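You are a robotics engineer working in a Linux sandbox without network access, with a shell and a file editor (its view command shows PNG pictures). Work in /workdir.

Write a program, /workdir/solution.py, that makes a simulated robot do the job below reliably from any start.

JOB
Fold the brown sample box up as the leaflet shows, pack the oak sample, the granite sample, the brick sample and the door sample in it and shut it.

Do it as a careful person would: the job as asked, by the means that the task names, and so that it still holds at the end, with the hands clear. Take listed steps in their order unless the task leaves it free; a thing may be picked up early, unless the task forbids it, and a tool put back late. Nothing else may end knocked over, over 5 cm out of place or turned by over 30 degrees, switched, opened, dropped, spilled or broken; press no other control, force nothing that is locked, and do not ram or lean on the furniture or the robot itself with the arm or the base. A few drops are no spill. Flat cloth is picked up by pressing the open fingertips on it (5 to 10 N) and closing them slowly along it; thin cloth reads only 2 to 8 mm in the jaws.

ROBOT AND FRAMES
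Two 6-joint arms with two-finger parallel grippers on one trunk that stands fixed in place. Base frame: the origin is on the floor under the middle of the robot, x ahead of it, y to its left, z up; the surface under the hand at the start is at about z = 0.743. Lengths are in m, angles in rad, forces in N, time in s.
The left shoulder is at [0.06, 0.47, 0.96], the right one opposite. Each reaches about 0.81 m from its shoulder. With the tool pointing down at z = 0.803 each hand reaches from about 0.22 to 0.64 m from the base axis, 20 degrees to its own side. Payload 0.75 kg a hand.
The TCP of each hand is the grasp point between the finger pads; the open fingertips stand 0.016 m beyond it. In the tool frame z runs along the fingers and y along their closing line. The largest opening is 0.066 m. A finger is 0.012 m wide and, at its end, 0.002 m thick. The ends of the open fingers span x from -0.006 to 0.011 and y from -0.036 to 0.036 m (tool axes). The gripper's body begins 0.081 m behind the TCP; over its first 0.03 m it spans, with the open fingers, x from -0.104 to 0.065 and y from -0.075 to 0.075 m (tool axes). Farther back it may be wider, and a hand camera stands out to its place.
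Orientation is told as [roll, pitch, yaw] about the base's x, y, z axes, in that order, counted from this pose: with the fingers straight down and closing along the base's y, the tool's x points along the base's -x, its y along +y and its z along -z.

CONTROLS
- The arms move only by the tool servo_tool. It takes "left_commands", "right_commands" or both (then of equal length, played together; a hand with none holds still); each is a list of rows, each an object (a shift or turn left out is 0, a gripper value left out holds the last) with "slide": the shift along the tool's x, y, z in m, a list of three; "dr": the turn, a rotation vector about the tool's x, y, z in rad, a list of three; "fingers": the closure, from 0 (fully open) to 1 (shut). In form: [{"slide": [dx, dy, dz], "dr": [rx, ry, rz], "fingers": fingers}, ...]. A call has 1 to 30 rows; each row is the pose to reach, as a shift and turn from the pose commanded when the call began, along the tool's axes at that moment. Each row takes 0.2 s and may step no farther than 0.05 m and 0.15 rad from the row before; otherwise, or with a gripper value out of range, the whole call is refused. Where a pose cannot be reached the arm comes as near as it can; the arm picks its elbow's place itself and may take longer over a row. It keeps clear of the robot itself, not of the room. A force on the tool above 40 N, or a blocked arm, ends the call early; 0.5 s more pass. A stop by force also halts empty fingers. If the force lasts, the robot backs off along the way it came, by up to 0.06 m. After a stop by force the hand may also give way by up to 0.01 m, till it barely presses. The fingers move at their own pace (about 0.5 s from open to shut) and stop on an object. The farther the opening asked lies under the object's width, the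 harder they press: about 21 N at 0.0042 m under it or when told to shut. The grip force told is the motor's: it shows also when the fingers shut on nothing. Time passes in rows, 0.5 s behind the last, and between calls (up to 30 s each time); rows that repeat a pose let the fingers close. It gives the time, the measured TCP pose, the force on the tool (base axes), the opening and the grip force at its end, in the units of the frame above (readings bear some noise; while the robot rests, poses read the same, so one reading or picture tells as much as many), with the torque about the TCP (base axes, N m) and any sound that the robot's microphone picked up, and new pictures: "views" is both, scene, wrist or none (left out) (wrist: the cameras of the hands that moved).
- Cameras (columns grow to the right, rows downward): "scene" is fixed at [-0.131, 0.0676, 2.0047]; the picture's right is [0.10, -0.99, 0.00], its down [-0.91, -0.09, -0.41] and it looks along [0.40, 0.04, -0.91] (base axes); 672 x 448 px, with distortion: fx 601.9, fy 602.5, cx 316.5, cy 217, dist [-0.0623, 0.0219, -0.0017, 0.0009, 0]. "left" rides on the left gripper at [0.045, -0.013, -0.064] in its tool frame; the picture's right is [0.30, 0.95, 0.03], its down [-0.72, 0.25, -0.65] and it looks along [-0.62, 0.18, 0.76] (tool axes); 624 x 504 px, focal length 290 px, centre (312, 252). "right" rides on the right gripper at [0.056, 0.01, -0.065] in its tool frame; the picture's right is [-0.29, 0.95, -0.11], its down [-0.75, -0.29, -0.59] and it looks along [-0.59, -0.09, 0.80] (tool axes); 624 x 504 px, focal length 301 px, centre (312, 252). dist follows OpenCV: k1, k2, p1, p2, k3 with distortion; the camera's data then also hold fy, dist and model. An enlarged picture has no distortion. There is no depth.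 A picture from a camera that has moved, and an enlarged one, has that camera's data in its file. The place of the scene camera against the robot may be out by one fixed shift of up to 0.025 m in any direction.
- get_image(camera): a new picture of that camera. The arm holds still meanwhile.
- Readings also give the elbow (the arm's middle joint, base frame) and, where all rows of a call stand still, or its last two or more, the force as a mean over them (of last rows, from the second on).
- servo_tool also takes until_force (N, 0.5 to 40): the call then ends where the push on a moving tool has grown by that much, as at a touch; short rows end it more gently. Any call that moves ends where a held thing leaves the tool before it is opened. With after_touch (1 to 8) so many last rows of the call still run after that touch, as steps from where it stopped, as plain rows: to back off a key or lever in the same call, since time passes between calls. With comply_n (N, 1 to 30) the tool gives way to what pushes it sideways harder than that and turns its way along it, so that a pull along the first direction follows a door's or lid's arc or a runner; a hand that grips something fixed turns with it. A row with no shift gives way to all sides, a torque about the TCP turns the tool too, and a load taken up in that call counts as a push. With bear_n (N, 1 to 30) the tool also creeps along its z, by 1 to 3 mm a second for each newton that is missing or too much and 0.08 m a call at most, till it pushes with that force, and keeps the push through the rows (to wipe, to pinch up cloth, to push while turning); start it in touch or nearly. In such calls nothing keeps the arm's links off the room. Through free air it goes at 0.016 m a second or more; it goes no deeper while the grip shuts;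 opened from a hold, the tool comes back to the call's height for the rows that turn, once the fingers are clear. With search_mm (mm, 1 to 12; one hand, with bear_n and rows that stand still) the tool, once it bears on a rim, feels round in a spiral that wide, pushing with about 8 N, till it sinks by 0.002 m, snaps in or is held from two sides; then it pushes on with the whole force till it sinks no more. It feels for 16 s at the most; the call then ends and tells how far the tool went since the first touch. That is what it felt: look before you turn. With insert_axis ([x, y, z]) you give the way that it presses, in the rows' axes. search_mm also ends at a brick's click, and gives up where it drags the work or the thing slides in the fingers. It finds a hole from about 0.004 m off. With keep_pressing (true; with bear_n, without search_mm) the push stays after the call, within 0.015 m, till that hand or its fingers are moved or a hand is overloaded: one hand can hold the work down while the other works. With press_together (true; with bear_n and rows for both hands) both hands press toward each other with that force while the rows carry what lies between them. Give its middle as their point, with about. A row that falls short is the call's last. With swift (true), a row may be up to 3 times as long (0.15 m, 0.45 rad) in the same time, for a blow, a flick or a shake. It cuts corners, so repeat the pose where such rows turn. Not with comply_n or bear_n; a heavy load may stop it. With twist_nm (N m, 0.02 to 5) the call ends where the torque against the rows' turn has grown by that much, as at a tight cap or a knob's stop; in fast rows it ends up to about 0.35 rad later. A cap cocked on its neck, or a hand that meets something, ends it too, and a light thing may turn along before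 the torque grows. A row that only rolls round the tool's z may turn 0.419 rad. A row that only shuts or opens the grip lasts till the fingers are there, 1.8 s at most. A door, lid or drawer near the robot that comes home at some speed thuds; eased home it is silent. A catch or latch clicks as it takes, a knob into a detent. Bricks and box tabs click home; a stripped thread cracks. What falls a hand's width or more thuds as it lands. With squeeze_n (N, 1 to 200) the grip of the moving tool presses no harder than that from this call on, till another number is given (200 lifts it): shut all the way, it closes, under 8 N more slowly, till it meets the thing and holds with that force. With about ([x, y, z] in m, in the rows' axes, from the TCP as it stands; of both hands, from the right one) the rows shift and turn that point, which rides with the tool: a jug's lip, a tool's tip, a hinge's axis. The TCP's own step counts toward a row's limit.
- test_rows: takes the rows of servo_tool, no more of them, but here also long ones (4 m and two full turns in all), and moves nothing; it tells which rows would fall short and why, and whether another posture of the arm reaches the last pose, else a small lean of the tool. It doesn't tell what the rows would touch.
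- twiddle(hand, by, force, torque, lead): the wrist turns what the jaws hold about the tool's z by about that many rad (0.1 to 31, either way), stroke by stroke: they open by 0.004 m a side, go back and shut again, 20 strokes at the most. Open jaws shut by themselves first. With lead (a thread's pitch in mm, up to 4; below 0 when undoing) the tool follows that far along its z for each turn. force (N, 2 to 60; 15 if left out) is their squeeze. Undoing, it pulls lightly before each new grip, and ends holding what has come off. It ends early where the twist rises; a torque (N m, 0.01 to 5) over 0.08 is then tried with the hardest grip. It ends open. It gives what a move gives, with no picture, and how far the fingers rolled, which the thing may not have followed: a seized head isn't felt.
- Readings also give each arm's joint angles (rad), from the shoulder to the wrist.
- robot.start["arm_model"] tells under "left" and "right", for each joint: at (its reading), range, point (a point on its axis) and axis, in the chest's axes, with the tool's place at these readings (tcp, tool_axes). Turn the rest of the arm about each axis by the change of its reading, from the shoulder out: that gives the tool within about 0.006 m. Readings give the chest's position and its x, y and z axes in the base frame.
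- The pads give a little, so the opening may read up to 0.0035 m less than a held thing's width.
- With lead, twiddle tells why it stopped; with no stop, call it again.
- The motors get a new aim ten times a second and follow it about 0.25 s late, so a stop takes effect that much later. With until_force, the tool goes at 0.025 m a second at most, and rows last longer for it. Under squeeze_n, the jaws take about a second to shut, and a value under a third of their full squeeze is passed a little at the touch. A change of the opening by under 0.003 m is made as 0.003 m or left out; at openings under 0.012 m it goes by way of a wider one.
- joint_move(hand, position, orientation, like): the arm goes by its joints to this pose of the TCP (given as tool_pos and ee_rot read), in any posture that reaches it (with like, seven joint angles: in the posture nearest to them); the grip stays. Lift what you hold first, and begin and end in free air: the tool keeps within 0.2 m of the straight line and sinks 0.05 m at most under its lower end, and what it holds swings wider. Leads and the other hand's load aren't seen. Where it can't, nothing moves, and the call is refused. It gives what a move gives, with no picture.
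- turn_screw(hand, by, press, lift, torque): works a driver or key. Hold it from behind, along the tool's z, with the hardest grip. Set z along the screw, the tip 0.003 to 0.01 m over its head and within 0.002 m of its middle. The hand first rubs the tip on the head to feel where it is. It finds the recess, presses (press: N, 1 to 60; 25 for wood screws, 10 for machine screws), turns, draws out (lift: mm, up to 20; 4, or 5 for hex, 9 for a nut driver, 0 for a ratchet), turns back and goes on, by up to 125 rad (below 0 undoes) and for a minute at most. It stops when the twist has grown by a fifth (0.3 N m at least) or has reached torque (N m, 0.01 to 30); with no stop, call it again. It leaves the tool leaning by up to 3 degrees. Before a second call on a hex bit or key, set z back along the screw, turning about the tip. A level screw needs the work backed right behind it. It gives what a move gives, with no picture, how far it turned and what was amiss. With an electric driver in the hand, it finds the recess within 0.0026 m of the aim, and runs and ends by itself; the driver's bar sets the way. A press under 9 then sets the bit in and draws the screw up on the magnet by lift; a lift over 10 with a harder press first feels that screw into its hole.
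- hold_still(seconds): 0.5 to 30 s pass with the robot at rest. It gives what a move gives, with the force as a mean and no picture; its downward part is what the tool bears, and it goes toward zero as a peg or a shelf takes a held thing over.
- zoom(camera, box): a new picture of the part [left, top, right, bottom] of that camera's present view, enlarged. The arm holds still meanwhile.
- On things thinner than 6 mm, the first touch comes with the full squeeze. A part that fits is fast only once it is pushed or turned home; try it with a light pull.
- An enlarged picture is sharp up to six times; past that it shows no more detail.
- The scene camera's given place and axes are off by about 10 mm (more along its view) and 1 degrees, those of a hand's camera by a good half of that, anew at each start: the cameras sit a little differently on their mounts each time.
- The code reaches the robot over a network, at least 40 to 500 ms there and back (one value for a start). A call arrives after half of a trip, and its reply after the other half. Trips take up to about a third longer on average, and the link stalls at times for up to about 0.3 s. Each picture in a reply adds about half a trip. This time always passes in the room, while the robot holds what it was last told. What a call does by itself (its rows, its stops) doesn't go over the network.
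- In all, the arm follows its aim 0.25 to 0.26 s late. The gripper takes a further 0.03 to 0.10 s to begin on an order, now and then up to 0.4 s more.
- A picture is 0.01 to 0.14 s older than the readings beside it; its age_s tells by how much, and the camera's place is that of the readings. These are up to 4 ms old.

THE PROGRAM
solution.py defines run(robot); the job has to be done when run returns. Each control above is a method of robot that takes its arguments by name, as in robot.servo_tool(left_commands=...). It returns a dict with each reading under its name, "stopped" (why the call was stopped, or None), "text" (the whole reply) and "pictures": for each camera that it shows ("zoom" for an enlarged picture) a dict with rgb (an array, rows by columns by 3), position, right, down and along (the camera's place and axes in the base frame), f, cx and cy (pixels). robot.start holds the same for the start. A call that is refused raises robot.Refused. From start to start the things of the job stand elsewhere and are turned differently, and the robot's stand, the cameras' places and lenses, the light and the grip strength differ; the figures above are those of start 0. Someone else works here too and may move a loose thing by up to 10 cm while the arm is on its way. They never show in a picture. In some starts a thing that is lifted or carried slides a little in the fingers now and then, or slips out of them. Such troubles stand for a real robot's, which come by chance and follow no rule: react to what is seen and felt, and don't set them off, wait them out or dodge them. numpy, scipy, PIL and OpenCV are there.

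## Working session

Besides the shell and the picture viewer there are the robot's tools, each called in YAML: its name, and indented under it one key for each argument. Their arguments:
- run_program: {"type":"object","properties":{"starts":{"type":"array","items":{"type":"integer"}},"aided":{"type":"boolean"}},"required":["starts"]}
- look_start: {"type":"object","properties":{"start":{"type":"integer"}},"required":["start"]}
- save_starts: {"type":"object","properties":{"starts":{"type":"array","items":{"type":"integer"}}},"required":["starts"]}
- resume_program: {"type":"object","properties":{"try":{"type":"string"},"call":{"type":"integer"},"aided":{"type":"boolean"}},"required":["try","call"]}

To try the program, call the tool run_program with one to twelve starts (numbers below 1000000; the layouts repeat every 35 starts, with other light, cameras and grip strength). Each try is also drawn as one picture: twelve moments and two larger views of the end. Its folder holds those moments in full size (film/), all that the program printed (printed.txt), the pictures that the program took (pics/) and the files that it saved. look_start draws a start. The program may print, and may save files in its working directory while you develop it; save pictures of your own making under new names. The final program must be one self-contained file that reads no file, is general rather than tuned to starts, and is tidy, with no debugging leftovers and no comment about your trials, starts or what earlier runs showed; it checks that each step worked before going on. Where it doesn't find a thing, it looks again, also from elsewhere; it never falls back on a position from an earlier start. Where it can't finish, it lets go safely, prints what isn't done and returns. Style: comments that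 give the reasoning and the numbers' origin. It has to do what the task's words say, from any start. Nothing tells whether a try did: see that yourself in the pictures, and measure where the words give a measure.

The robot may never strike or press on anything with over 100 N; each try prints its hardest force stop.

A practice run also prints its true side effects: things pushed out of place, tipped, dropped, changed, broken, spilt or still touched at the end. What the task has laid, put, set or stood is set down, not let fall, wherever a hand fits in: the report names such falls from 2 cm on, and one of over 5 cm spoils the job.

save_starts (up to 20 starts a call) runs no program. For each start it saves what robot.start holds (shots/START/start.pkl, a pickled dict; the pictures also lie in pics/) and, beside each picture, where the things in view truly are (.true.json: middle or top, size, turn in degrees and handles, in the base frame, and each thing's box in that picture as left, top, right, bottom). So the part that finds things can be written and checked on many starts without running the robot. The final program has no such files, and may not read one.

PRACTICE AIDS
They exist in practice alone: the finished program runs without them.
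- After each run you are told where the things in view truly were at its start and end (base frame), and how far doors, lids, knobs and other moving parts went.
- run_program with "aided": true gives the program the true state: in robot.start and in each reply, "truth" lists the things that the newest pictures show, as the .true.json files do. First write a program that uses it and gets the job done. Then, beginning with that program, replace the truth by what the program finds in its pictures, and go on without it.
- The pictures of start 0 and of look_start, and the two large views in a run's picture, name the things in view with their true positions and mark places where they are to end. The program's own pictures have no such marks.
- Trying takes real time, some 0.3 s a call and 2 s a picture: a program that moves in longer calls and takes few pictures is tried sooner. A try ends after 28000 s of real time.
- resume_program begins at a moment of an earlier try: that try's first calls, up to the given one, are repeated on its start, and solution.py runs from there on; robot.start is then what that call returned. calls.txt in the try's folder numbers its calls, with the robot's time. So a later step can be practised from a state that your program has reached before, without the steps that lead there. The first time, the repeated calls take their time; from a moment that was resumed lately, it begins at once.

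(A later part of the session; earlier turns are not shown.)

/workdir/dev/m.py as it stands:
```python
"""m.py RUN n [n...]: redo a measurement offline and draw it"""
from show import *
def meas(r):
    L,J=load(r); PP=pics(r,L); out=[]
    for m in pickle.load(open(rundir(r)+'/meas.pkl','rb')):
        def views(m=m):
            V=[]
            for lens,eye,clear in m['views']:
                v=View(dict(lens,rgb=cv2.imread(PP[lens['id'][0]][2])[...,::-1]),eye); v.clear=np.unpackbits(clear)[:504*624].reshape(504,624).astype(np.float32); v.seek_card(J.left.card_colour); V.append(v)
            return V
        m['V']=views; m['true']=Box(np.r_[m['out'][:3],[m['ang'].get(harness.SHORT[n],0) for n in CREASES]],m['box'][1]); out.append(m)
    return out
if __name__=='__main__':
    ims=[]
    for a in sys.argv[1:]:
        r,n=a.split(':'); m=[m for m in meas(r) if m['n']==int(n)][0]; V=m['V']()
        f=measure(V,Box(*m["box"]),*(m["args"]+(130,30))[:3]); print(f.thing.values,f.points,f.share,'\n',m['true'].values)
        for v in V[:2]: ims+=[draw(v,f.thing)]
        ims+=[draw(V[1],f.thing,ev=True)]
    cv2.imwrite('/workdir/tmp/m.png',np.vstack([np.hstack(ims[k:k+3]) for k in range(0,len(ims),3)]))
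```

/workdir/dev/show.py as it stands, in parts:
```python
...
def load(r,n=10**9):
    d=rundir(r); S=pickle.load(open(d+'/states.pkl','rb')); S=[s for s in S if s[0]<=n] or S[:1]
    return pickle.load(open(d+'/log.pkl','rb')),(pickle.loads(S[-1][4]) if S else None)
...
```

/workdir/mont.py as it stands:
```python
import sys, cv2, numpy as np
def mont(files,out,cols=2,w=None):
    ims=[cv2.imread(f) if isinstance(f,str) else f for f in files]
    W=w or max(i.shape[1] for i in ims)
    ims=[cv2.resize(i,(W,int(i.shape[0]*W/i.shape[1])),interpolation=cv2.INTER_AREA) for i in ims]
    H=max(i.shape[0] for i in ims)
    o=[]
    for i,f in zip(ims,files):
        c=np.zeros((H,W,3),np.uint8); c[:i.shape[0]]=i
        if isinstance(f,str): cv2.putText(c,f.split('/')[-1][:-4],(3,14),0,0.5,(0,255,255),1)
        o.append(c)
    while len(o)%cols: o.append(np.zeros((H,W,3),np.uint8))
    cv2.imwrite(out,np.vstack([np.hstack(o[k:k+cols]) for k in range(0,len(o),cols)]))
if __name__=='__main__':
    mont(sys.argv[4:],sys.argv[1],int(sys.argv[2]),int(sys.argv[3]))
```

```bash
cd /workdir; ./py dev/m.py 083_start75:290 083_start75:323 | cut -c1-200; python3 -c "
import cv2; im=cv2.imread('tmp/m.png'); cv2.imwrite('tmp/m.png',cv2.resize(im,None,fx=.75,fy=.75,interpolation=cv2.INTER_AREA))"
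```

```text
[390.5 295.1  26.1   0.    0.    0.    0.   -0.   -0.   -0.   86.5  -9.   -8.6   0.   83.9  -2.1  -1.4   0. ] 438 0.8358778625954199 
 [390.5 295.1  26.1   0.    0.4   0.   -0.   -0.    0.    0.   85.7  -5.6  -8.5   0.   84.4  -1.2  -1.2   0.5]
[388.7 311.6  27.8   0.    0.    0.    0.   -0.   -0.   -0.   85.7  -9.   -9.8   0.   80.2  -2.1  -1.1   0. ] 414 0.80859375 
 [388.7 311.6  27.8   0.    0.    0.   -0.   -0.    0.    0.   85.7  -5.7  -8.4   0.9  82.1  -1.2  -1.2   0.4]
```

View /workdir/tmp/m.png

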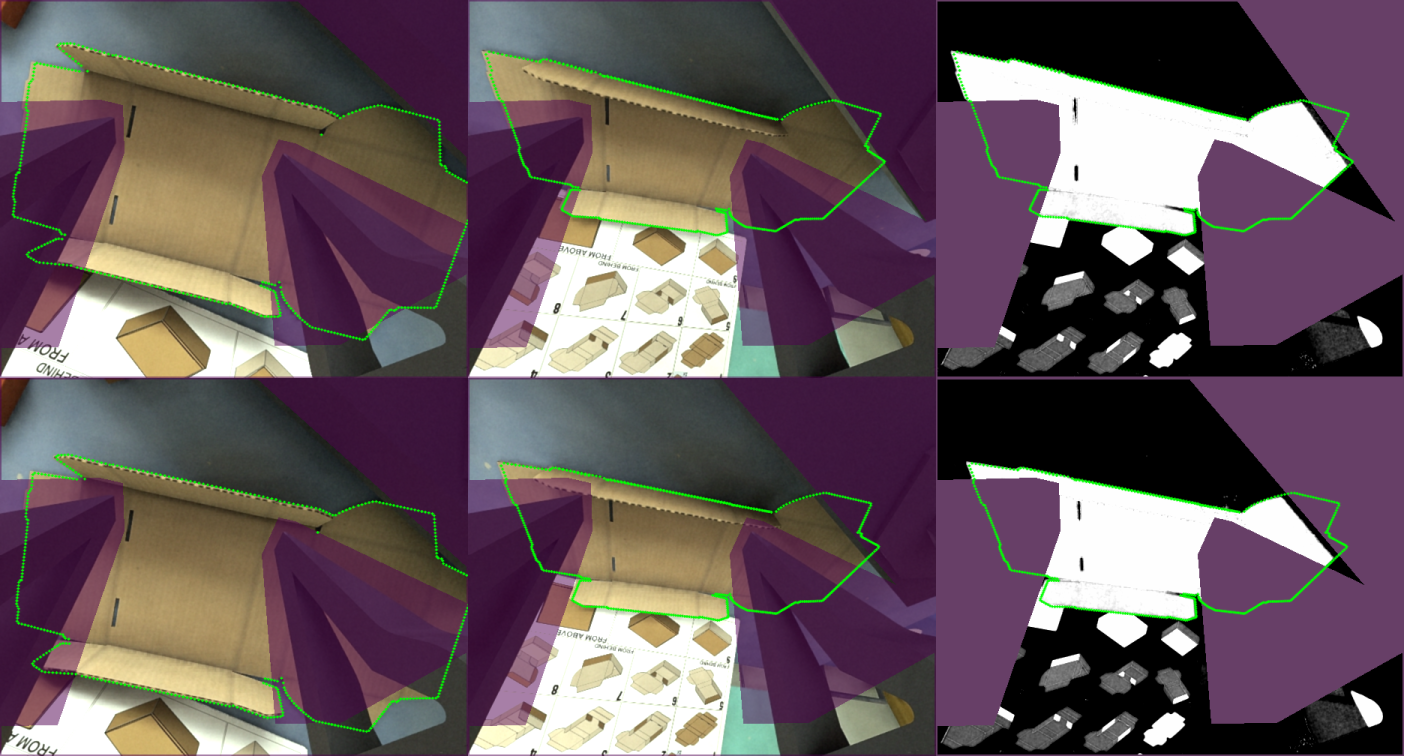

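```bash
cd /workdir; cat > dev/d.py <<'E'
from show import *
L,J=load('083_start63')
for e in L:
    T={o['name']:o for o in e.get('truth') or []}; o=T.get('brown sample box back wall')
    if o and o['now']<-4: print(e['n'],{''.join(w[0] for w in k.split()[3:]):round(v['now']) for k,v in T.items() if 'now' in v},T.get('brown sample box',{}).get('yaw'),T.get('brown sample box',{}).get('centre'))
E
./py dev/d.py; grep -n -A12 "raise_front" runs/083_start63/log.txt | cut -c1-120; for s in 60 63 62 55 48 73; do echo == $s; grep -B3 -A3 "SETBACK" runs/083_start$s/log.txt | grep -v "STOP\|sample \[" | cut -c1-130; done
```

```text
343 {'lfe': 88, 'ls': 88, 'fw': 78, 'wt': 1, 'iw': 0, 'rfe': 88, 'bw': -21, 'rs': 85, 'rbe': -11, 'llw': -3} 11.0 [0.393, 0.168, 0.829]
344 {'lfe': 89, 'ls': 89, 'fw': 82, 'wt': 1, 'iw': 0, 'rfe': 88, 'bw': -32, 'rs': 85, 'rbe': -11, 'llw': -3} 10.0 [0.395, 0.161, 0.83]
345 {'lfe': 89, 'ls': 89, 'fw': 84, 'wt': 1, 'iw': 0, 'rfe': 89, 'bw': -39, 'rs': 85, 'rbe': -11, 'llw': -3} 10.0 [0.395, 0.158, 0.83]
346 {'lfe': 89, 'ls': 90, 'fw': 85, 'wt': 1, 'iw': 0, 'rfe': 89, 'bw': -41, 'rs': 85, 'rbe': -11, 'llw': -3} 10.0 [0.395, 0.157, 0.83]
347 {'lfe': 89, 'ls': 90, 'fw': 85, 'wt': 1, 'iw': 0, 'rfe': 89, 'bw': -42, 'rs': 85, 'rbe': -11, 'llw': -3} 10.0 [0.396, 0.157, 0.83]
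348 {'lfe': 85, 'ls': 88, 'fw': 48, 'wt': 1, 'iw': 0, 'rfe': 83, 'bw': -25, 'rs': 85, 'rbe': -11, 'llw': -2} 10.0 [0.387, 0.193, 0.808]
349 {'lfe': 84, 'ls': 87, 'fw': 46, 'wt': 1, 'iw': 0, 'rfe': 83, 'bw': -13, 'rs': 85, 'rbe': -11, 'llw': -2} 6.0 [0.383, 0.213, 0.762]
350 {'lfe': 85, 'ls': 88, 'fw': 46, 'wt': 1, 'iw': 0, 'rfe': 83, 'bw': -7, 'rs': 85, 'rbe': -11, 'llw': -2} 6.0 [0.383, 0.215, 0.759]
351 {'lfe': 84, 'ls': 86, 'fw': 45, 'wt': 1, 'iw': 0, 'rfe': 83, 'bw': -13, 'rs': 85, 'rbe': -11, 'llw': -2} 7.0 [0.384, 0.215, 0.758]
352 {'lfe': 84, 'ls': 86, 'wt': 1, 'iw': 0, 'fw': 45, 'rfe': 83, 'rs': 85, 'bw': -13, 'rbe': -11, 'llw': -2} 7.0 [0.384, 0.215, 0.758]
353 {'iw': 0, 'lfe': 84, 'wt': 1, 'fw': 45, 'ls': 86, 'rfe': 83, 'rs': 85, 'bw': -13, 'rbe': -11, 'l': 3} 7.0 [0.384, 0.215, 0.758]
354 {'iw': 0, 'wt': 1, 'lfe': 84, 'fw': 45, 'ls': 86, 'rfe': 83, 'rs': 85, 'bw': -13, 'rbe': -11, 'l': 3} 7.0 [0.384, 0.215, 0.758]
355 {'iw': 0, 'wt': 1, 'lfe': 84, 'fw': 45, 'ls': 86, 'rfe': 83, 'rs': 85, 'lbe': -6, 'bw': -13, 'rbe': -11} 7.0 [0.384, 0.215, 0.758]
356 {'rs': 85, 'rfe': 83, 'iw': 0, 'wt': 1, 'rbe': -11, 'fw': 45, 'lfe': 84, 'ls': 86, 'bw': -13, 'lbe': -6} 7.0 [0.384, 0.215, 0.758]
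357 {'rs': 85, 'rfe': 83, 'iw': 0, 'wt': 1, 'rbe': -11, 'fw': 45, 'lfe': 84, 'ls': 86, 'bw': -13, 'lbe': -6} 7.0 [0.384, 0.215, 0.758]
358 {'ls': 86, 'lbe': -6, 'rs': 85, 'iw': 0, 'rbe': -11, 'lfe': 84, 'wt': 1, 'rfe': 83, 'bw': -13, 'fw': 45} 7.0 [0.384, 0.215, 0.758]
359 {'ls': 86, 'lbe': -6, 'rs': 85, 'iw': 0, 'rbe': -11, 'lfe': 84, 'wt': 1, 'rfe': 83, 'bw': -13, 'fw': 45} 7.0 [0.384, 0.215, 0.758]
360 {'iw': 0, 'wt': 1, 'lfe': 84, 'fw': 45, 'ls': 86, 'rfe': 83, 'rs': 85, 'lbe': -6, 'rbe': -11, 'bw': -13} 7.0 [0.384, 0.215, 0.758]
361 {'iw': 0, 'wt': 1, 'lfe': 84, 'fw': 45, 'ls': 86, 'rfe': 83, 'rs': 85, 'lbe': -6, 'rbe': -11, 'bw': -13} 7.0 [0.384, 0.215, 0.758]
362 {'rs': 85, 'rfe': 83, 'rbe': -11, 'fw': 45, 'bw': -13, 'wt': 1, 'iw': 0, 'lfe': 84, 'ls': 86} 7.0 [0.384, 0.215, 0.758]
363 {'rs': 85, 'rfe': 83, 'rbe': -11, 'fw': 45, 'bw': -13, 'wt': 1, 'iw': 0, 'lfe': 84, 'ls': 86} 7.0 [0.384, 0.215, 0.758]
364 {'rs': 85, 'rfe': 83, 'rbe': -11, 'fw': 45, 'bw': -13, 'wt': 1, 'iw': 0, 'lfe': 84, 'ls': 86} 7.0 [0.384, 0.215, 0.758]
365 {'rs': 85, 'rfe': 83, 'rbe': -11, 'fw': 45, 'bw': -13, 'wt': 1, 'iw': 0, 'lfe': 84, 'ls': 86, 'rlw': 0} 7.0 [0.384, 0.215, 0.758]
366 {'rs': 89, 'rfe': 86, 'rbe': -11, 'fw': 45, 'bw': -12, 'wt': 1, 'iw': 0, 'lfe': 84, 'ls': 86, 'rlw': 0} 7.0 [0.385, 0.215, 0.757]
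367 {'rs': 88, 'rfe': 85, 'rbe': -11, 'fw': 45, 'bw': -11, 'wt': 1, 'iw': 0, 'lfe': 84, 'ls': 86} 9.0 [0.341, 0.352, 0.757]
368 {'rs': 88, 'rbe': -11, 'rfe': 84, 'fw': 45, 'bw': -12, 'wt': 1, 'iw': 0, 'lfe': 84, 'ls': 86} 9.0 [0.341, 0.352, 0.757]
369 {'rs': 88, 'rfe': 84, 'iw': 0, 'wt': 1, 'rbe': -11, 'fw': 45, 'lfe': 84, 'ls': 86, 'bw': -12} 9.0 [0.341, 0.352, 0.757]
370 {'rs': 88, 'rfe': 84, 'iw': 0, 'wt': 1, 'fw': 45, 'rbe': -11, 'lfe': 84, 'ls': 86, 'bw': -12} 9.0 [0.341, 0.352, 0.757]
371 {'rs': 88, 'rfe': 84, 'iw': 0, 'wt': 1, 'fw': 45, 'rbe': -11, 'lfe': 84, 'ls': 86, 'bw': -12, 'lbe': -6} 9.0 [0.341, 0.352, 0.757]
372 {'iw': 0, 'lfe': 84, 'wt': 1, 'fw': 45, 'ls': 86, 'rfe': 84, 'rs': 88, 'lbe': -6, 'bw': -12, 'rbe': -11} 9.0 [0.341, 0.352, 0.757]
373 {'iw': 0, 'lfe': 84, 'wt': 1, 'fw': 45, 'ls': 86, 'rfe': 84, 'rs': 88, 'lbe': -6, 'bw': -12, 'rbe': -11} 9.0 [0.341, 0.352, 0.757]
374 {'iw': 0, 'wt': 1, 'lfe': 84, 'fw': 45, 'rfe': 84, 'ls': 86, 'rs': 88, 'lbe': -6, 'rbe': -11, 'bw': -12} 9.0 [0.341, 0.352, 0.757]
375 {'iw': 0, 'wt': 1, 'lfe': 84, 'fw': 45, 'rfe': 84, 'ls': 86, 'rs': 88, 'lbe': -6, 'rbe': -11, 'bw': -12} 9.0 [0.341, 0.352, 0.757]
376 {'ls': 86, 'lbe': -6, 'rs': 88, 'iw': 0, 'rbe': -11, 'lfe': 84, 'wt': 1, 'rfe': 84, 'bw': -12, 'fw': 45} 9.0 [0.341, 0.352, 0.757]
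377 {'ls': 86, 'lbe': -6, 'rs': 88, 'iw': 0, 'rbe': -11, 'lfe': 84, 'wt': 1, 'rfe': 84, 'bw': -12, 'fw': 45} 9.0 [0.341, 0.352, 0.757]
378 {'iw': 0, 'wt': 1, 'fw': 45, 'lfe': 84, 'rfe': 84, 'ls': 86, 'rs': 88, 'bw': -12, 'lbe': -6, 'rbe': -11} 9.0 [0.341, 0.352, 0.757]
379 {'iw': 0, 'wt': 1, 'fw': 45, 'lfe': 84, 'rfe': 84, 'ls': 86, 'rs': 88, 'bw': -12, 'rbe': -11} 9.0 [0.341, 0.352, 0.757]
380 {'iw': 0, 'wt': 1, 'fw': 45, 'lfe': 84, 'rfe': 84, 'ls': 86, 'rs': 88, 'bw': -12, 'rbe': -11} 9.0 [0.341, 0.352, 0.757]
381 {'iw': 0, 'wt': 1, 'fw': 45, 'rfe': 84, 'lfe': 84, 'rs': 88, 'ls': 86, 'bw': -12, 'rbe': -11} 9.0 [0.341, 0.352, 0.757]
382 {'iw': 0, 'wt': 1, 'fw': 45, 'rfe': 84, 'lfe': 84, 'rs': 88, 'ls': 86, 'bw': -12, 'rbe': -11} 9.0 [0.341, 0.352, 0.757]
383 {'iw': 0, 'wt': 1, 'fw': 44, 'rfe': 84, 'lfe': 84, 'rs': 87, 'ls': 86, 'bw': -12, 'rbe': -11} 9.0 [0.341, 0.353, 0.757]
384 {'iw': 16, 'wt': 27, 'fw': 85, 'rfe': 89, 'lfe': 89, 'rs': 86, 'ls': 84, 'bw': -7, 'rbe': -11, 'l': 5} 9.0 [0.342, 0.347, 0.752]
385 {'iw': 8, 'wt': 72, 'fw': 89, 'rfe': 93, 'lfe': 95, 'rs': 86, 'ls': 86, 'bw': -6, 'rbe': -11, 'l': 5} 9.0 [0.342, 0.347, 0.751]
435 {'wt': 80, 'iw': 101, 'fw': 90, 'lfe': 90, 'rfe': 90, 'ls': 89, 'rs': 89, 'bw': -4, 'rbe': -11, 'l': 3} 16.0 [0.356, 0.297, 0.752]
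436 {'wt': 80, 'iw': 100, 'fw': 90, 'lfe': 90, 'rfe': 90, 'ls': 89, 'rs': 89, 'bw': -5, 'rbe': -11, 'l': 3} 16.0 [0.356, 0.297, 0.751]
437 {'wt': 80, 'iw': 100, 'fw': 90, 'rs': 89, 'ls': 89, 'rfe': 90, 'lfe': 90, 'rbe': -11, 'bw': -5, 'l': 3} 16.0 [0.356, 0.297, 0.751]
438 {'wt': 80, 'rs': 89, 'ls': 89, 'rbe': -11, 'bw': -5, 'iw': 100, 'fw': 90, 'rfe': 90, 'lfe': 90, 'l': 3} 16.0 [0.356, 0.297, 0.751]
439 {'wt': 80, 'rs': 89, 'ls': 89, 'rbe': -11, 'bw': -5, 'iw': 100, 'fw': 90, 'rfe': 90, 'lfe': 90, 'l': 3} 16.0 [0.356, 0.297, 0.751]
440 {'rbe': -11, 'rs': 89, 'rlw': 0, 'bw': -5, 'l': 3, 'rfe': 90, 'wt': 80, 'iw': 100, 'fw': 90} 16.0 [0.356, 0.297, 0.751]
441 {'rbe': -11, 'rs': 89, 'rlw': 0, 'bw': -5, 'l': 3, 'rfe': 90, 'wt': 80, 'iw': 100, 'fw': 90} 16.0 [0.356, 0.297, 0.751]
442 {'rbe': -11, 'rs': 89, 'rlw': 0, 'bw': -5, 'l': 3, 'rfe': 90, 'wt': 80, 'iw': 100, 'fw': 90} 16.0 [0.356, 0.297, 0.751]
443 {'rbe': -11, 'rs': 89, 'rlw': 0, 'bw': -5, 'l': 3, 'rfe': 90, 'wt': 80, 'iw': 100, 'fw': 90} 16.0 [0.356, 0.297, 0.751]
444 {'rbe': -11, 'rs': 89, 'rlw': 0, 'bw': -5, 'l': 3, 'rfe': 90, 'wt': 80, 'iw': 100, 'fw': 90} 16.0 [0.356, 0.297, 0.751]
445 {'rbe': -11, 'rs': 89, 'rlw': 0, 'bw': -5, 'l': 3, 'rfe': 90, 'wt': 80, 'iw': 100, 'fw': 90} 16.0 [0.356, 0.297, 0.751]
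446 {'rbe': -11, 'rs': 89, 'rlw': 0, 'bw': -5, 'l': 3, 'rfe': 90, 'wt': 80, 'iw': 100, 'fw': 90} 16.0 [0.356, 0.297, 0.751]
447 {'rbe': -11, 'rs': 89, 'rlw': 0, 'bw': -5, 'l': 3, 'rfe': 90, 'wt': 80, 'iw': 100, 'fw': 90} 16.0 [0.356, 0.297, 0.751]
448 {'rbe': -11, 'rs': 89, 'rlw': 0, 'bw': -5, 'lfe': 90, 'wt': 80, 'l': 3, 'fw': 90, 'iw': 100, 'ls': 89} 16.0 [0.356, 0.297, 0.751]
449 {'rbe': -11, 'lfe': 90, 'wt': 80, 'ls': 89, 'iw': 100, 'fw': 90, 'rs': 89, 'rlw': 0, 'bw': -5, 'rfe': 90} 16.0 [0.356, 0.297, 0.751]
472 {'wt': 80, 'iw': 100, 'fw': 90, 'lfe': 90, 'rfe': 90, 'ls': 89, 'rs': 89, 'rbe': 88, 'bw': -4, 'l': 2} 16.0 [0.357, 0.303, 0.751]
473 {'wt': 80, 'iw': 100, 'fw': 90, 'lfe': 90, 'rfe': 90, 'ls': 89, 'rs': 89, 'rbe': 88, 'bw': -4, 'l': 3} 17.0 [0.4, 0.257, 0.753]
474 {'wt': 80, 'iw': 99, 'fw': 90, 'lfe': 90, 'rfe': 90, 'ls': 89, 'rs': 89, 'rbe': 88, 'bw': -5} 17.0 [0.4, 0.257, 0.751]
475 {'rbe': 88, 'wt': 80, 'rs': 89, 'ls': 89, 'bw': -5, 'iw': 99, 'fw': 90, 'rfe': 90, 'lfe': 90, 'l': 3} 17.0 [0.4, 0.257, 0.751]
476 {'rbe': 88, 'bw': -5, 'l': 3, 'rs': 89, 'ls': 89, 'wt': 80, 'rlw': 0, 'llw': 0, 'iw': 99, 'fw': 90} 17.0 [0.4, 0.257, 0.751]
477 {'rbe': 88, 'lbe': -6, 'bw': -5, 'l': 3, 'rs': 89, 'ls': 89, 'wt': 80, 'rlw': 0, 'llw': 0, 'iw': 99} 17.0 [0.4, 0.257, 0.751]
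478 {'lbe': -6, 'ls': 89, 'lfe': 90, 'wt': 80, 'bw': -5, 'iw': 99, 'fw': 90, 'rbe': 88, 'llw': 0, 'rs': 89} 17.0 [0.4, 0.257, 0.751]
479 {'lbe': -6, 'ls': 89, 'lfe': 90, 'wt': 80, 'bw': -5, 'iw': 99, 'fw': 90, 'rbe': 88, 'llw': 0, 'rs': 89} 17.0 [0.4, 0.257, 0.751]
480 {'lbe': -6, 'ls': 89, 'llw': 0, 'bw': -5, 'l': 3, 'rbe': 88, 'lfe': 90, 'wt': 80, 'iw': 99, 'fw': 90} 17.0 [0.4, 0.257, 0.751]
481 {'lbe': -6, 'ls': 89, 'llw': 0, 'bw': -5, 'l': 3, 'rbe': 88, 'lfe': 90, 'wt': 80, 'iw': 99, 'fw': 90} 17.0 [0.4, 0.257, 0.751]
482 {'lbe': -6, 'ls': 89, 'llw': 0, 'bw': -5, 'l': 3, 'rbe': 88, 'lfe': 90, 'wt': 80, 'iw': 99, 'fw': 90} 17.0 [0.4, 0.257, 0.751]
483 {'lbe': -6, 'ls': 89, 'llw': 0, 'bw': -5, 'l': 3, 'rbe': 88, 'lfe': 90, 'wt': 80, 'iw': 99, 'fw': 90} 17.0 [0.4, 0.257, 0.751]
484 {'lbe': -6, 'ls': 89, 'llw': 0, 'bw': -5, 'l': 3, 'rbe': 88, 'lfe': 90, 'wt': 80, 'iw': 99, 'fw': 90} 17.0 [0.4, 0.257, 0.751]
485 {'lbe': -6, 'ls': 89, 'llw': 0, 'bw': -5, 'l': 3, 'rbe': 88, 'lfe': 90, 'wt': 80, 'iw': 99, 'fw': 90} 17.0 [0.4, 0.257, 0.751]
486 {'lbe': -6, 'ls': 89, 'llw': 0, 'bw': -5, 'l': 3, 'rbe': 88, 'lfe': 90, 'wt': 80, 'iw': 99, 'fw': 90} 17.0 [0.4, 0.257, 0.751]
487 {'lbe': -6, 'ls': 89, 'llw': 0, 'bw': -5, 'lfe': 90, 'wt': 80, 'l': 3, 'fw': 90, 'iw': 99, 'rbe': 88} 17.0 [0.4, 0.257, 0.751]
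488 {'lbe': -6, 'lfe': 90, 'wt': 80, 'ls': 89, 'iw': 99, 'fw': 90, 'llw': 0, 'bw': -5, 'l': 3, 'rfe': 90} 17.0 [0.4, 0.257, 0.751]
56:296 782s  raise_front 
57-296 782s   tip_forward 
58-296 782s    choose [365. 260.   8.] 0 1 lee -3
59-296 782s    choose [373. 260.   6.] 0 1 lee -1
60-296 782s    slide_to [373. 260.   6.]
61-308 816s    look 373 254 7.2 (d-5,3,0 t0) n229 0.93 F6
62-308 816s    choose [365. 260.   8.] 0 1 lee -3
63-308 816s    choose [373. 260.   6.] 0 1 lee -1
64-308 816s    slide_to [373. 260.   6.]
65-320 849s    look 373 255 6.9 (d-5,3,-0 t0) n233 0.96 F6
66-320 849s    choose [365. 260.   8.] 0 1 lee -3
67-320 849s    choose [373. 260.   6.] 0 1 lee -1
68-320 849s    slide_to [373. 260.   6.]
== 60
193 480s   pry_up near side
193 480s    choose [413. 146.  23.] 0 -1 lee 11
216 514s    SETBACK in pry_up stopped in row 5 (left hand): the force on the tool passed its limit at 40 N (the readings are from 
216 514s  let_go 
223 530s  look 418 149 23.7 (d-8,5,1 t0) ls=26/26 n368 0.84 F33
223 530s  fold_flap near side 84.5 88 152
== 63
169 443s   pry_up near side
169 443s    choose [406. 325.  34.] 0 -1 lee 8
191 476s    SETBACK in bear stopped in row 1 (left hand): the force on the tool passed its limit at 40 N (the readings are from 
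191 476s  let_go 
198 492s  look 411 329 34.3 (d-5,6,0 t0) ls=18/19 n417 0.91 F32
198 492s  fold_flap near side 84.5 88 152
== 62
639 1686s   look 445 162 7.2 (d5,-17,-1 t35) llw=17/17 n357 0.99 F33
639 1686s   bend near wing 158.3
639 1686s    choose [445. 162.   7.] 0 1 lee 25
646 1729s    SETBACK in bend the fingers have not got hold of the card
646 1729s  let_go 
651 1744s  look 474 162 6.2 (d4,-15,-1 t33) bw=0/34 llw=21/21 n346 0.99 F5
651 1744s  fold_flap near wing 90 95 174
--
813 2241s    take left [390.  20.   0.] [-3.  0.  7.]
823 2272s    carry left [420. 191. 744.]
824 2274s     SETBACK in carry stopped in row 6 (left hand): the held thing left the tool; the commanded pose is now the measured 
824 2274s  let_go 
832 2297s  look 456 220 -0.2 (d2,-5,-0 t0) n237 0.87 F8
832 2297s  pack 2
== 55
737 1934s    take left [370.   0. 150.] [3. 0. 7.]
747 1965s    carry left [462. 209. 759.]
748 1967s     SETBACK in carry stopped in row 5 (left hand): the held thing left the tool; the commanded pose is now the measured 
748 1967s  let_go 
756 1990s  look 425 241 -8.5 (d-1,-2,-1 t0) n366 0.92 F9
756 1990s  pack 2
== 48
782 2094s    take left [350.   0. 150.] [3. 0. 7.]
793 2131s    carry left [437. 272. 755.]
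798 2141s    SETBACK in lay_in_tray stopped in row 2 (left hand): the force on the tool passed its limit at 40 N (the readings are
798 2141s  let_go 
806 2161s  look 482 256 16.7 (d-1,-3,-0 t0) lbe=91/84 n338 0.90 F19
806 2161s  pack 3
--
829 2222s    carry right [410.  44. 753.]
834 2232s   lay_in_tray [410.  40.  90.] [3. 0. 7.]
834 2232s    take left [410.  40.  90.] [3. 0. 7.]
843 2255s     SETBACK in take the fingers have not got hold of a sample
843 2255s  let_go 
848 2269s  look 482 256 16.6 (d-1,-3,-0 t0) n359 0.93 F7
848 2269s  pack 4
== 73
143 346s   bend far side 146.7
143 346s    choose [351. 288. -16.] -16 1 lee 24
153 380s    SETBACK in bend stopped in row 17 (left hand): the force on the tool passed its limit at 41 N (the readings are from
153 380s  let_go 
161 398s  look 320 302 -19.0 (d0,-1,-1 t0) rs=61/62 rbe=-9/0 n221 0.93 F7
161 398s  fold_flap far side 84.5 88 152
--
643 1684s   look 475 145 15.0 (d2,-15,-1 t35) bw=-0/36 llw=15/14 n338 0.88 F33
643 1684s   bend near wing 158.3
643 1684s    choose [475. 145.  15.] 0 1 lee 12
649 1714s    SETBACK in bend the fingers have not got hold of the card
649 1714s  let_go 
654 1729s  look 478 142 12.9 (d2,-15,-1 t35) n351 0.90 F4
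654 1729s  fold_flap near wing 90 95 174
```

```bash
cd /workdir && ls && cat src/pc_job.py
```

```text
build.py
dev
ed.py
last.sh
lg
ll
mont.py
pics
py
runs
sb
shots
solution.py
src
start0
tmp
# ---------------------------------------------------------------------------------------------------------- the job

WORKPLACE = np.array([400, 200])  # The middle of where the left hand folds best.


class Job(Folder, Packer):
    """The steps of the job.  Each looks at what it has done, and may be begun anew after a setback."""

    def clear_workplace(self):
        self.clear(lambda points: norm(points[..., :2] - WORKPLACE, axis=-1), 120, 175)

    def fold_flap(self, name, enough, aim, farthest):
        self.focus, top = PANELS[name].crease[:3, 3] * (0.75, 0.85, 1) - 28 * X, aim / KEEPS
        for _ in range(8):
            if self.box[name] >= enough:
                return
            if self.box[name] < 15:
                self.pry_up(name)
            else:
                self.bend(name, top)
                top = min(top + 4, farthest)
            self.look()
        raise Setback(f"the {name} does not stay folded")

    def fold_ear(self, name, enough, aim):
        self.focus, top = PANELS[name].crease[:3, 3] * (0.5, 0.9, 0) + 25 * Z, aim / KEEPS
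        for _ in range(4):
            if self.box[name] >= enough:
                return
            self.turn_ear(name, top)
            top += 5
            self.look()
        raise Setback(f"the {name} does not stay folded")

    def raise_front(self):
        self.focus = (0, -80, 30)
        if self.box["front wall"] < 30:
            self.tip_forward()
            self.look()
        if self.box["front wall"] < 30:
            raise Setback("the front wall has not come up")

    def lock_front(self):
        self.focus = (0, -80, 30)
        if not self.front_locked:
            self.roll_front()
            self.look()
        if not self.front_locked:
            raise Setback("the inner wall's tabs have not clicked home")

    def crease_back(self):
        self.focus = (0, 80, 40)
        if self.box["bottom"] < 20:
            self.swing_tray(94, 38)
            self.look()
        if self.box["bottom"] < 20:
            raise Setback("the back wall has not been creased")

    def set_tray_down(self):
        self.focus = (0, 80, 40)
        if self.box["bottom"] > 10:
            self.swing_tray(0)
            self.look()
        if self.box["back wall"] < 15:
            raise Setback("the tray does not stand on the table")

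    def place_tray(self):
        self.slots = slots_for(([sample.values[3] for sample in self.room.samples] + [Sample.USUAL[0]] * 4)[:4])
        self.bring_tray()

    def pack(self, count):
        """Go on till this many samples are in the tray, always with the one nearest to the left arm."""
        for _ in range(12):
            if len(self.packed) >= count:
                return
            if len(self.packed) + len(self.room.samples) < SAMPLES:
                self.find_samples()
            if not self.room.samples:
                raise Setback("a sample was not found")
            self.room.samples.sort(key=lambda sample: norm(sample.values[:2] - SHOULDER["left"][:2]))
            self.room.samples += filter(None, [self.handle(self.room.samples.pop(0))])
        raise Setback("a sample could not be brought to the tray")

    def is_shut(self):
        """A lid that is home dips 2 degrees below the walls."""
        views = self.look()
        if self.box["back wall"] + self.box["lid"] > 150:
            self.box = self.box.folded({"back wall": 89, "lid": 91 - lid_rise(views, self.box)})
        return self.box["back wall"] + self.box["lid"] >= 180

    def shut(self):
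        self.focus = 40 * Z
        if not self.is_shut():
            self.close_lid()
            if not self.is_shut():
                raise Setback("the lid does not stay shut")

    def let_go(self):
        """Free both hands.  A sample that is still held is laid back where it was taken."""
        carried, self.carried = self.carried, None
        if carried and carried[0].opening() > 12:
            with suppress(Setback):
                self.carry(*carried)
        for arm in (self.right, self.left, self.right):  # Either hand may be in the other's way at first.
            if arm.aim()[2, 3] < TABLE_ABOUT + 200:
                with suppress(Setback):
                    arm.let_go(min(arm.opening() + 30, WIDEST), 45)

    def withdraw(self):
        self.park(self.right)
        self.park(self.left)

    def attempt(self, name, step):
        """Do a step.  After a setback, let go, look how things stand and begin it anew.  A fit to a picture that
        shows nothing of use ends in a ValueError, which counts as a setback too."""
        for tries in range(6):
            try:
                if tries:
                    self.let_go()
                if tries and step != self.survey:
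                    self.park(self.right)
                    self.look()
                return step()
            except (Setback, ValueError, self.robot.Refused) as setback:
                reason = setback
                print(f"Setback while trying to {name}: {reason}.")
        raise GiveUp(reason)

    def steps(self):
        """The steps in the leaflet's order.  The angles are those at which a crease is folded enough for the next
        step, at which it is meant to rest and, for flaps, to which it can be bent at most."""
        sides = ("far", "near")
        yield "find the box", self.survey
        yield "find the samples", self.clear_workplace
        for name in (f"{side} side" for side in sides):
            yield f"fold the {name}", partial(self.fold_flap, name, 84.5, 88, 152)
        for name in (f"{side} front ear" for side in sides):
            yield f"fold the {name}", partial(self.fold_ear, name, 77, 85)
        yield "raise the front wall", self.raise_front
        yield "lock the inner wall", self.lock_front
        for name in (f"{side} back ear" for side in sides):
            yield f"fold the {name}", partial(self.fold_ear, name, 81, 89)
        yield "fold the back wall", self.crease_back
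        for name in (f"{side} wing" for side in sides):
            yield f"fold the {name}", partial(self.fold_flap, name, 90, 95, 174)
        yield "fold the tuck", partial(self.fold_flap, "tuck", 58, 65, 115)
        yield "set the tray down", self.set_tray_down
        yield "put the tray within reach", self.place_tray
        for count in range(1, SAMPLES + 1):
            yield f"pack sample {count} of {SAMPLES}", partial(self.pack, count)
        yield "shut the lid", self.shut
        yield "take the hands away", self.withdraw


def run(robot):
    job = Job(robot)
    to_do = dict(job.steps())
    try:
        for name, step in job.steps():
            job.attempt(name, step)
            del to_do[name]
        print("The box is folded, packed and shut.")
    except GiveUp as reason:
        with suppress(robot.Refused):
            job.let_go()
        print(f"Gave up, because {reason}.  Not done: {', '.join(to_do)}.")
```

```bash
cd /workdir && grep -n "def hide_platform" -A28 src/*.py; cat ed.py; wc -l src/*.py
```

```text
src/p4_vision.py:55:    def hide_platform(self):
src/p4_vision.py-56-        rays = self.rays()
src/p4_vision.py-57-        for height in (PLATFORM_TOP, PLATFORM_UNDER):
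src/p4_vision.py-58-            reach = (height - self.eye[2, 3]) / np.minimum(rays[..., 2], -1e-3)
src/p4_vision.py-59-            self.clear[self.eye[0, 3] + reach * rays[..., 0] < PLATFORM_FRONT] = 0
src/p4_vision.py-60-
src/p4_vision.py-61-    def colours_round(self, box):
src/p4_vision.py-62-        """The colours of the card and of the table: the warmest and the coldest that are common near the box."""
src/p4_vision.py-63-        around = moved(box.pose, grid(range(-180, 181, 10), range(-220, 341, 10), [CARD]))
src/p4_vision.py-64-        around = around[self.value(self.clear, around) > 0]
src/p4_vision.py-65-        if len(around) < 100:
src/p4_vision.py-66-            raise Setback("the box is out of sight")
src/p4_vision.py-67-        colours = self.value(self.rgb, around)[np.argsort(self.value(warmth(self.rgb), around))]
src/p4_vision.py-68-        return [np.median(colours[int(a * len(colours)):int(b * len(colours))], 0)
src/p4_vision.py-69-                for a, b in ((0.8, 0.9), (0.02, 0.1))]
src/p4_vision.py-70-
src/p4_vision.py-71-    def seek_card(self, card):
src/p4_vision.py-72-        """Card is told by its warmth, which floor, paper and table lack by 0.1 to 0.3.  In shade, where it is lit by
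src/p4_vision.py-73-        other card, it is warmer still, by 0.035 at half the light; that sets it off from the dark, reddish floor."""
src/p4_vision.py-74-        expected = warmth(card) + 0.035 * np.clip(np.log2(card.sum() / self.rgb.sum(-1)), 0, 1)
src/p4_vision.py-75-        self.evidence = np.clip((warmth(self.rgb) - expected + 0.085) / 0.05, -1, 1) * self.clear
src/p4_vision.py-76-
src/p4_vision.py-77-    def seek_samples(self, table, z):
src/p4_vision.py-78-        """Against the table's colour, oak and brick are 0.9 or more redder and the door 0.3 greener, in logarithms
src/p4_vision.py-79-        of the channels' ratios.  The grey granite is told by its speckles, which are under 6 mm wide."""
src/p4_vision.py-80-        def disc(mm):
src/p4_vision.py-81-            size = 2 * int(mm * self.lens["f"] / (self.eye[2, 3] - z) / 2) + 1
src/p4_vision.py-82-            return cv2.getStructuringElement(cv2.MORPH_ELLIPSE, (size, size))
src/p4_vision.py-83-
"""sub(file, old, new): exact, unique replacement; cut(file, start, end, new): replace from start up to end."""
import glob
def _f(p): return glob.glob(f'/workdir/src/p{p}*.py')[0] if len(str(p))==1 else p
def sub(p,a,b):
    s=open(_f(p)).read(); assert s.count(a)==1,(s.count(a),a); open(_f(p),'w').write(s.replace(a,b))
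def cut(p,a,b,new):
    s=open(_f(p)).read(); assert s.count(a)==1,(s.count(a),a); i=s.index(a); j=s.index(b,i+1) if b else len(s); open(_f(p),'w').write(s[:i]+new+s[j:])
   121 src/p1_geometry.py
   233 src/p2_arm.py
   118 src/p3_things.py
   203 src/p4_vision.py
   187 src/p5_finding.py
   157 src/p6_room.py
   165 src/p7_bench.py
   191 src/p8_samples.py
   150 src/p9_placing.py
   297 src/pa_folding.py
    80 src/pb_packing.py
   166 src/pc_job.py
  2068 total
```

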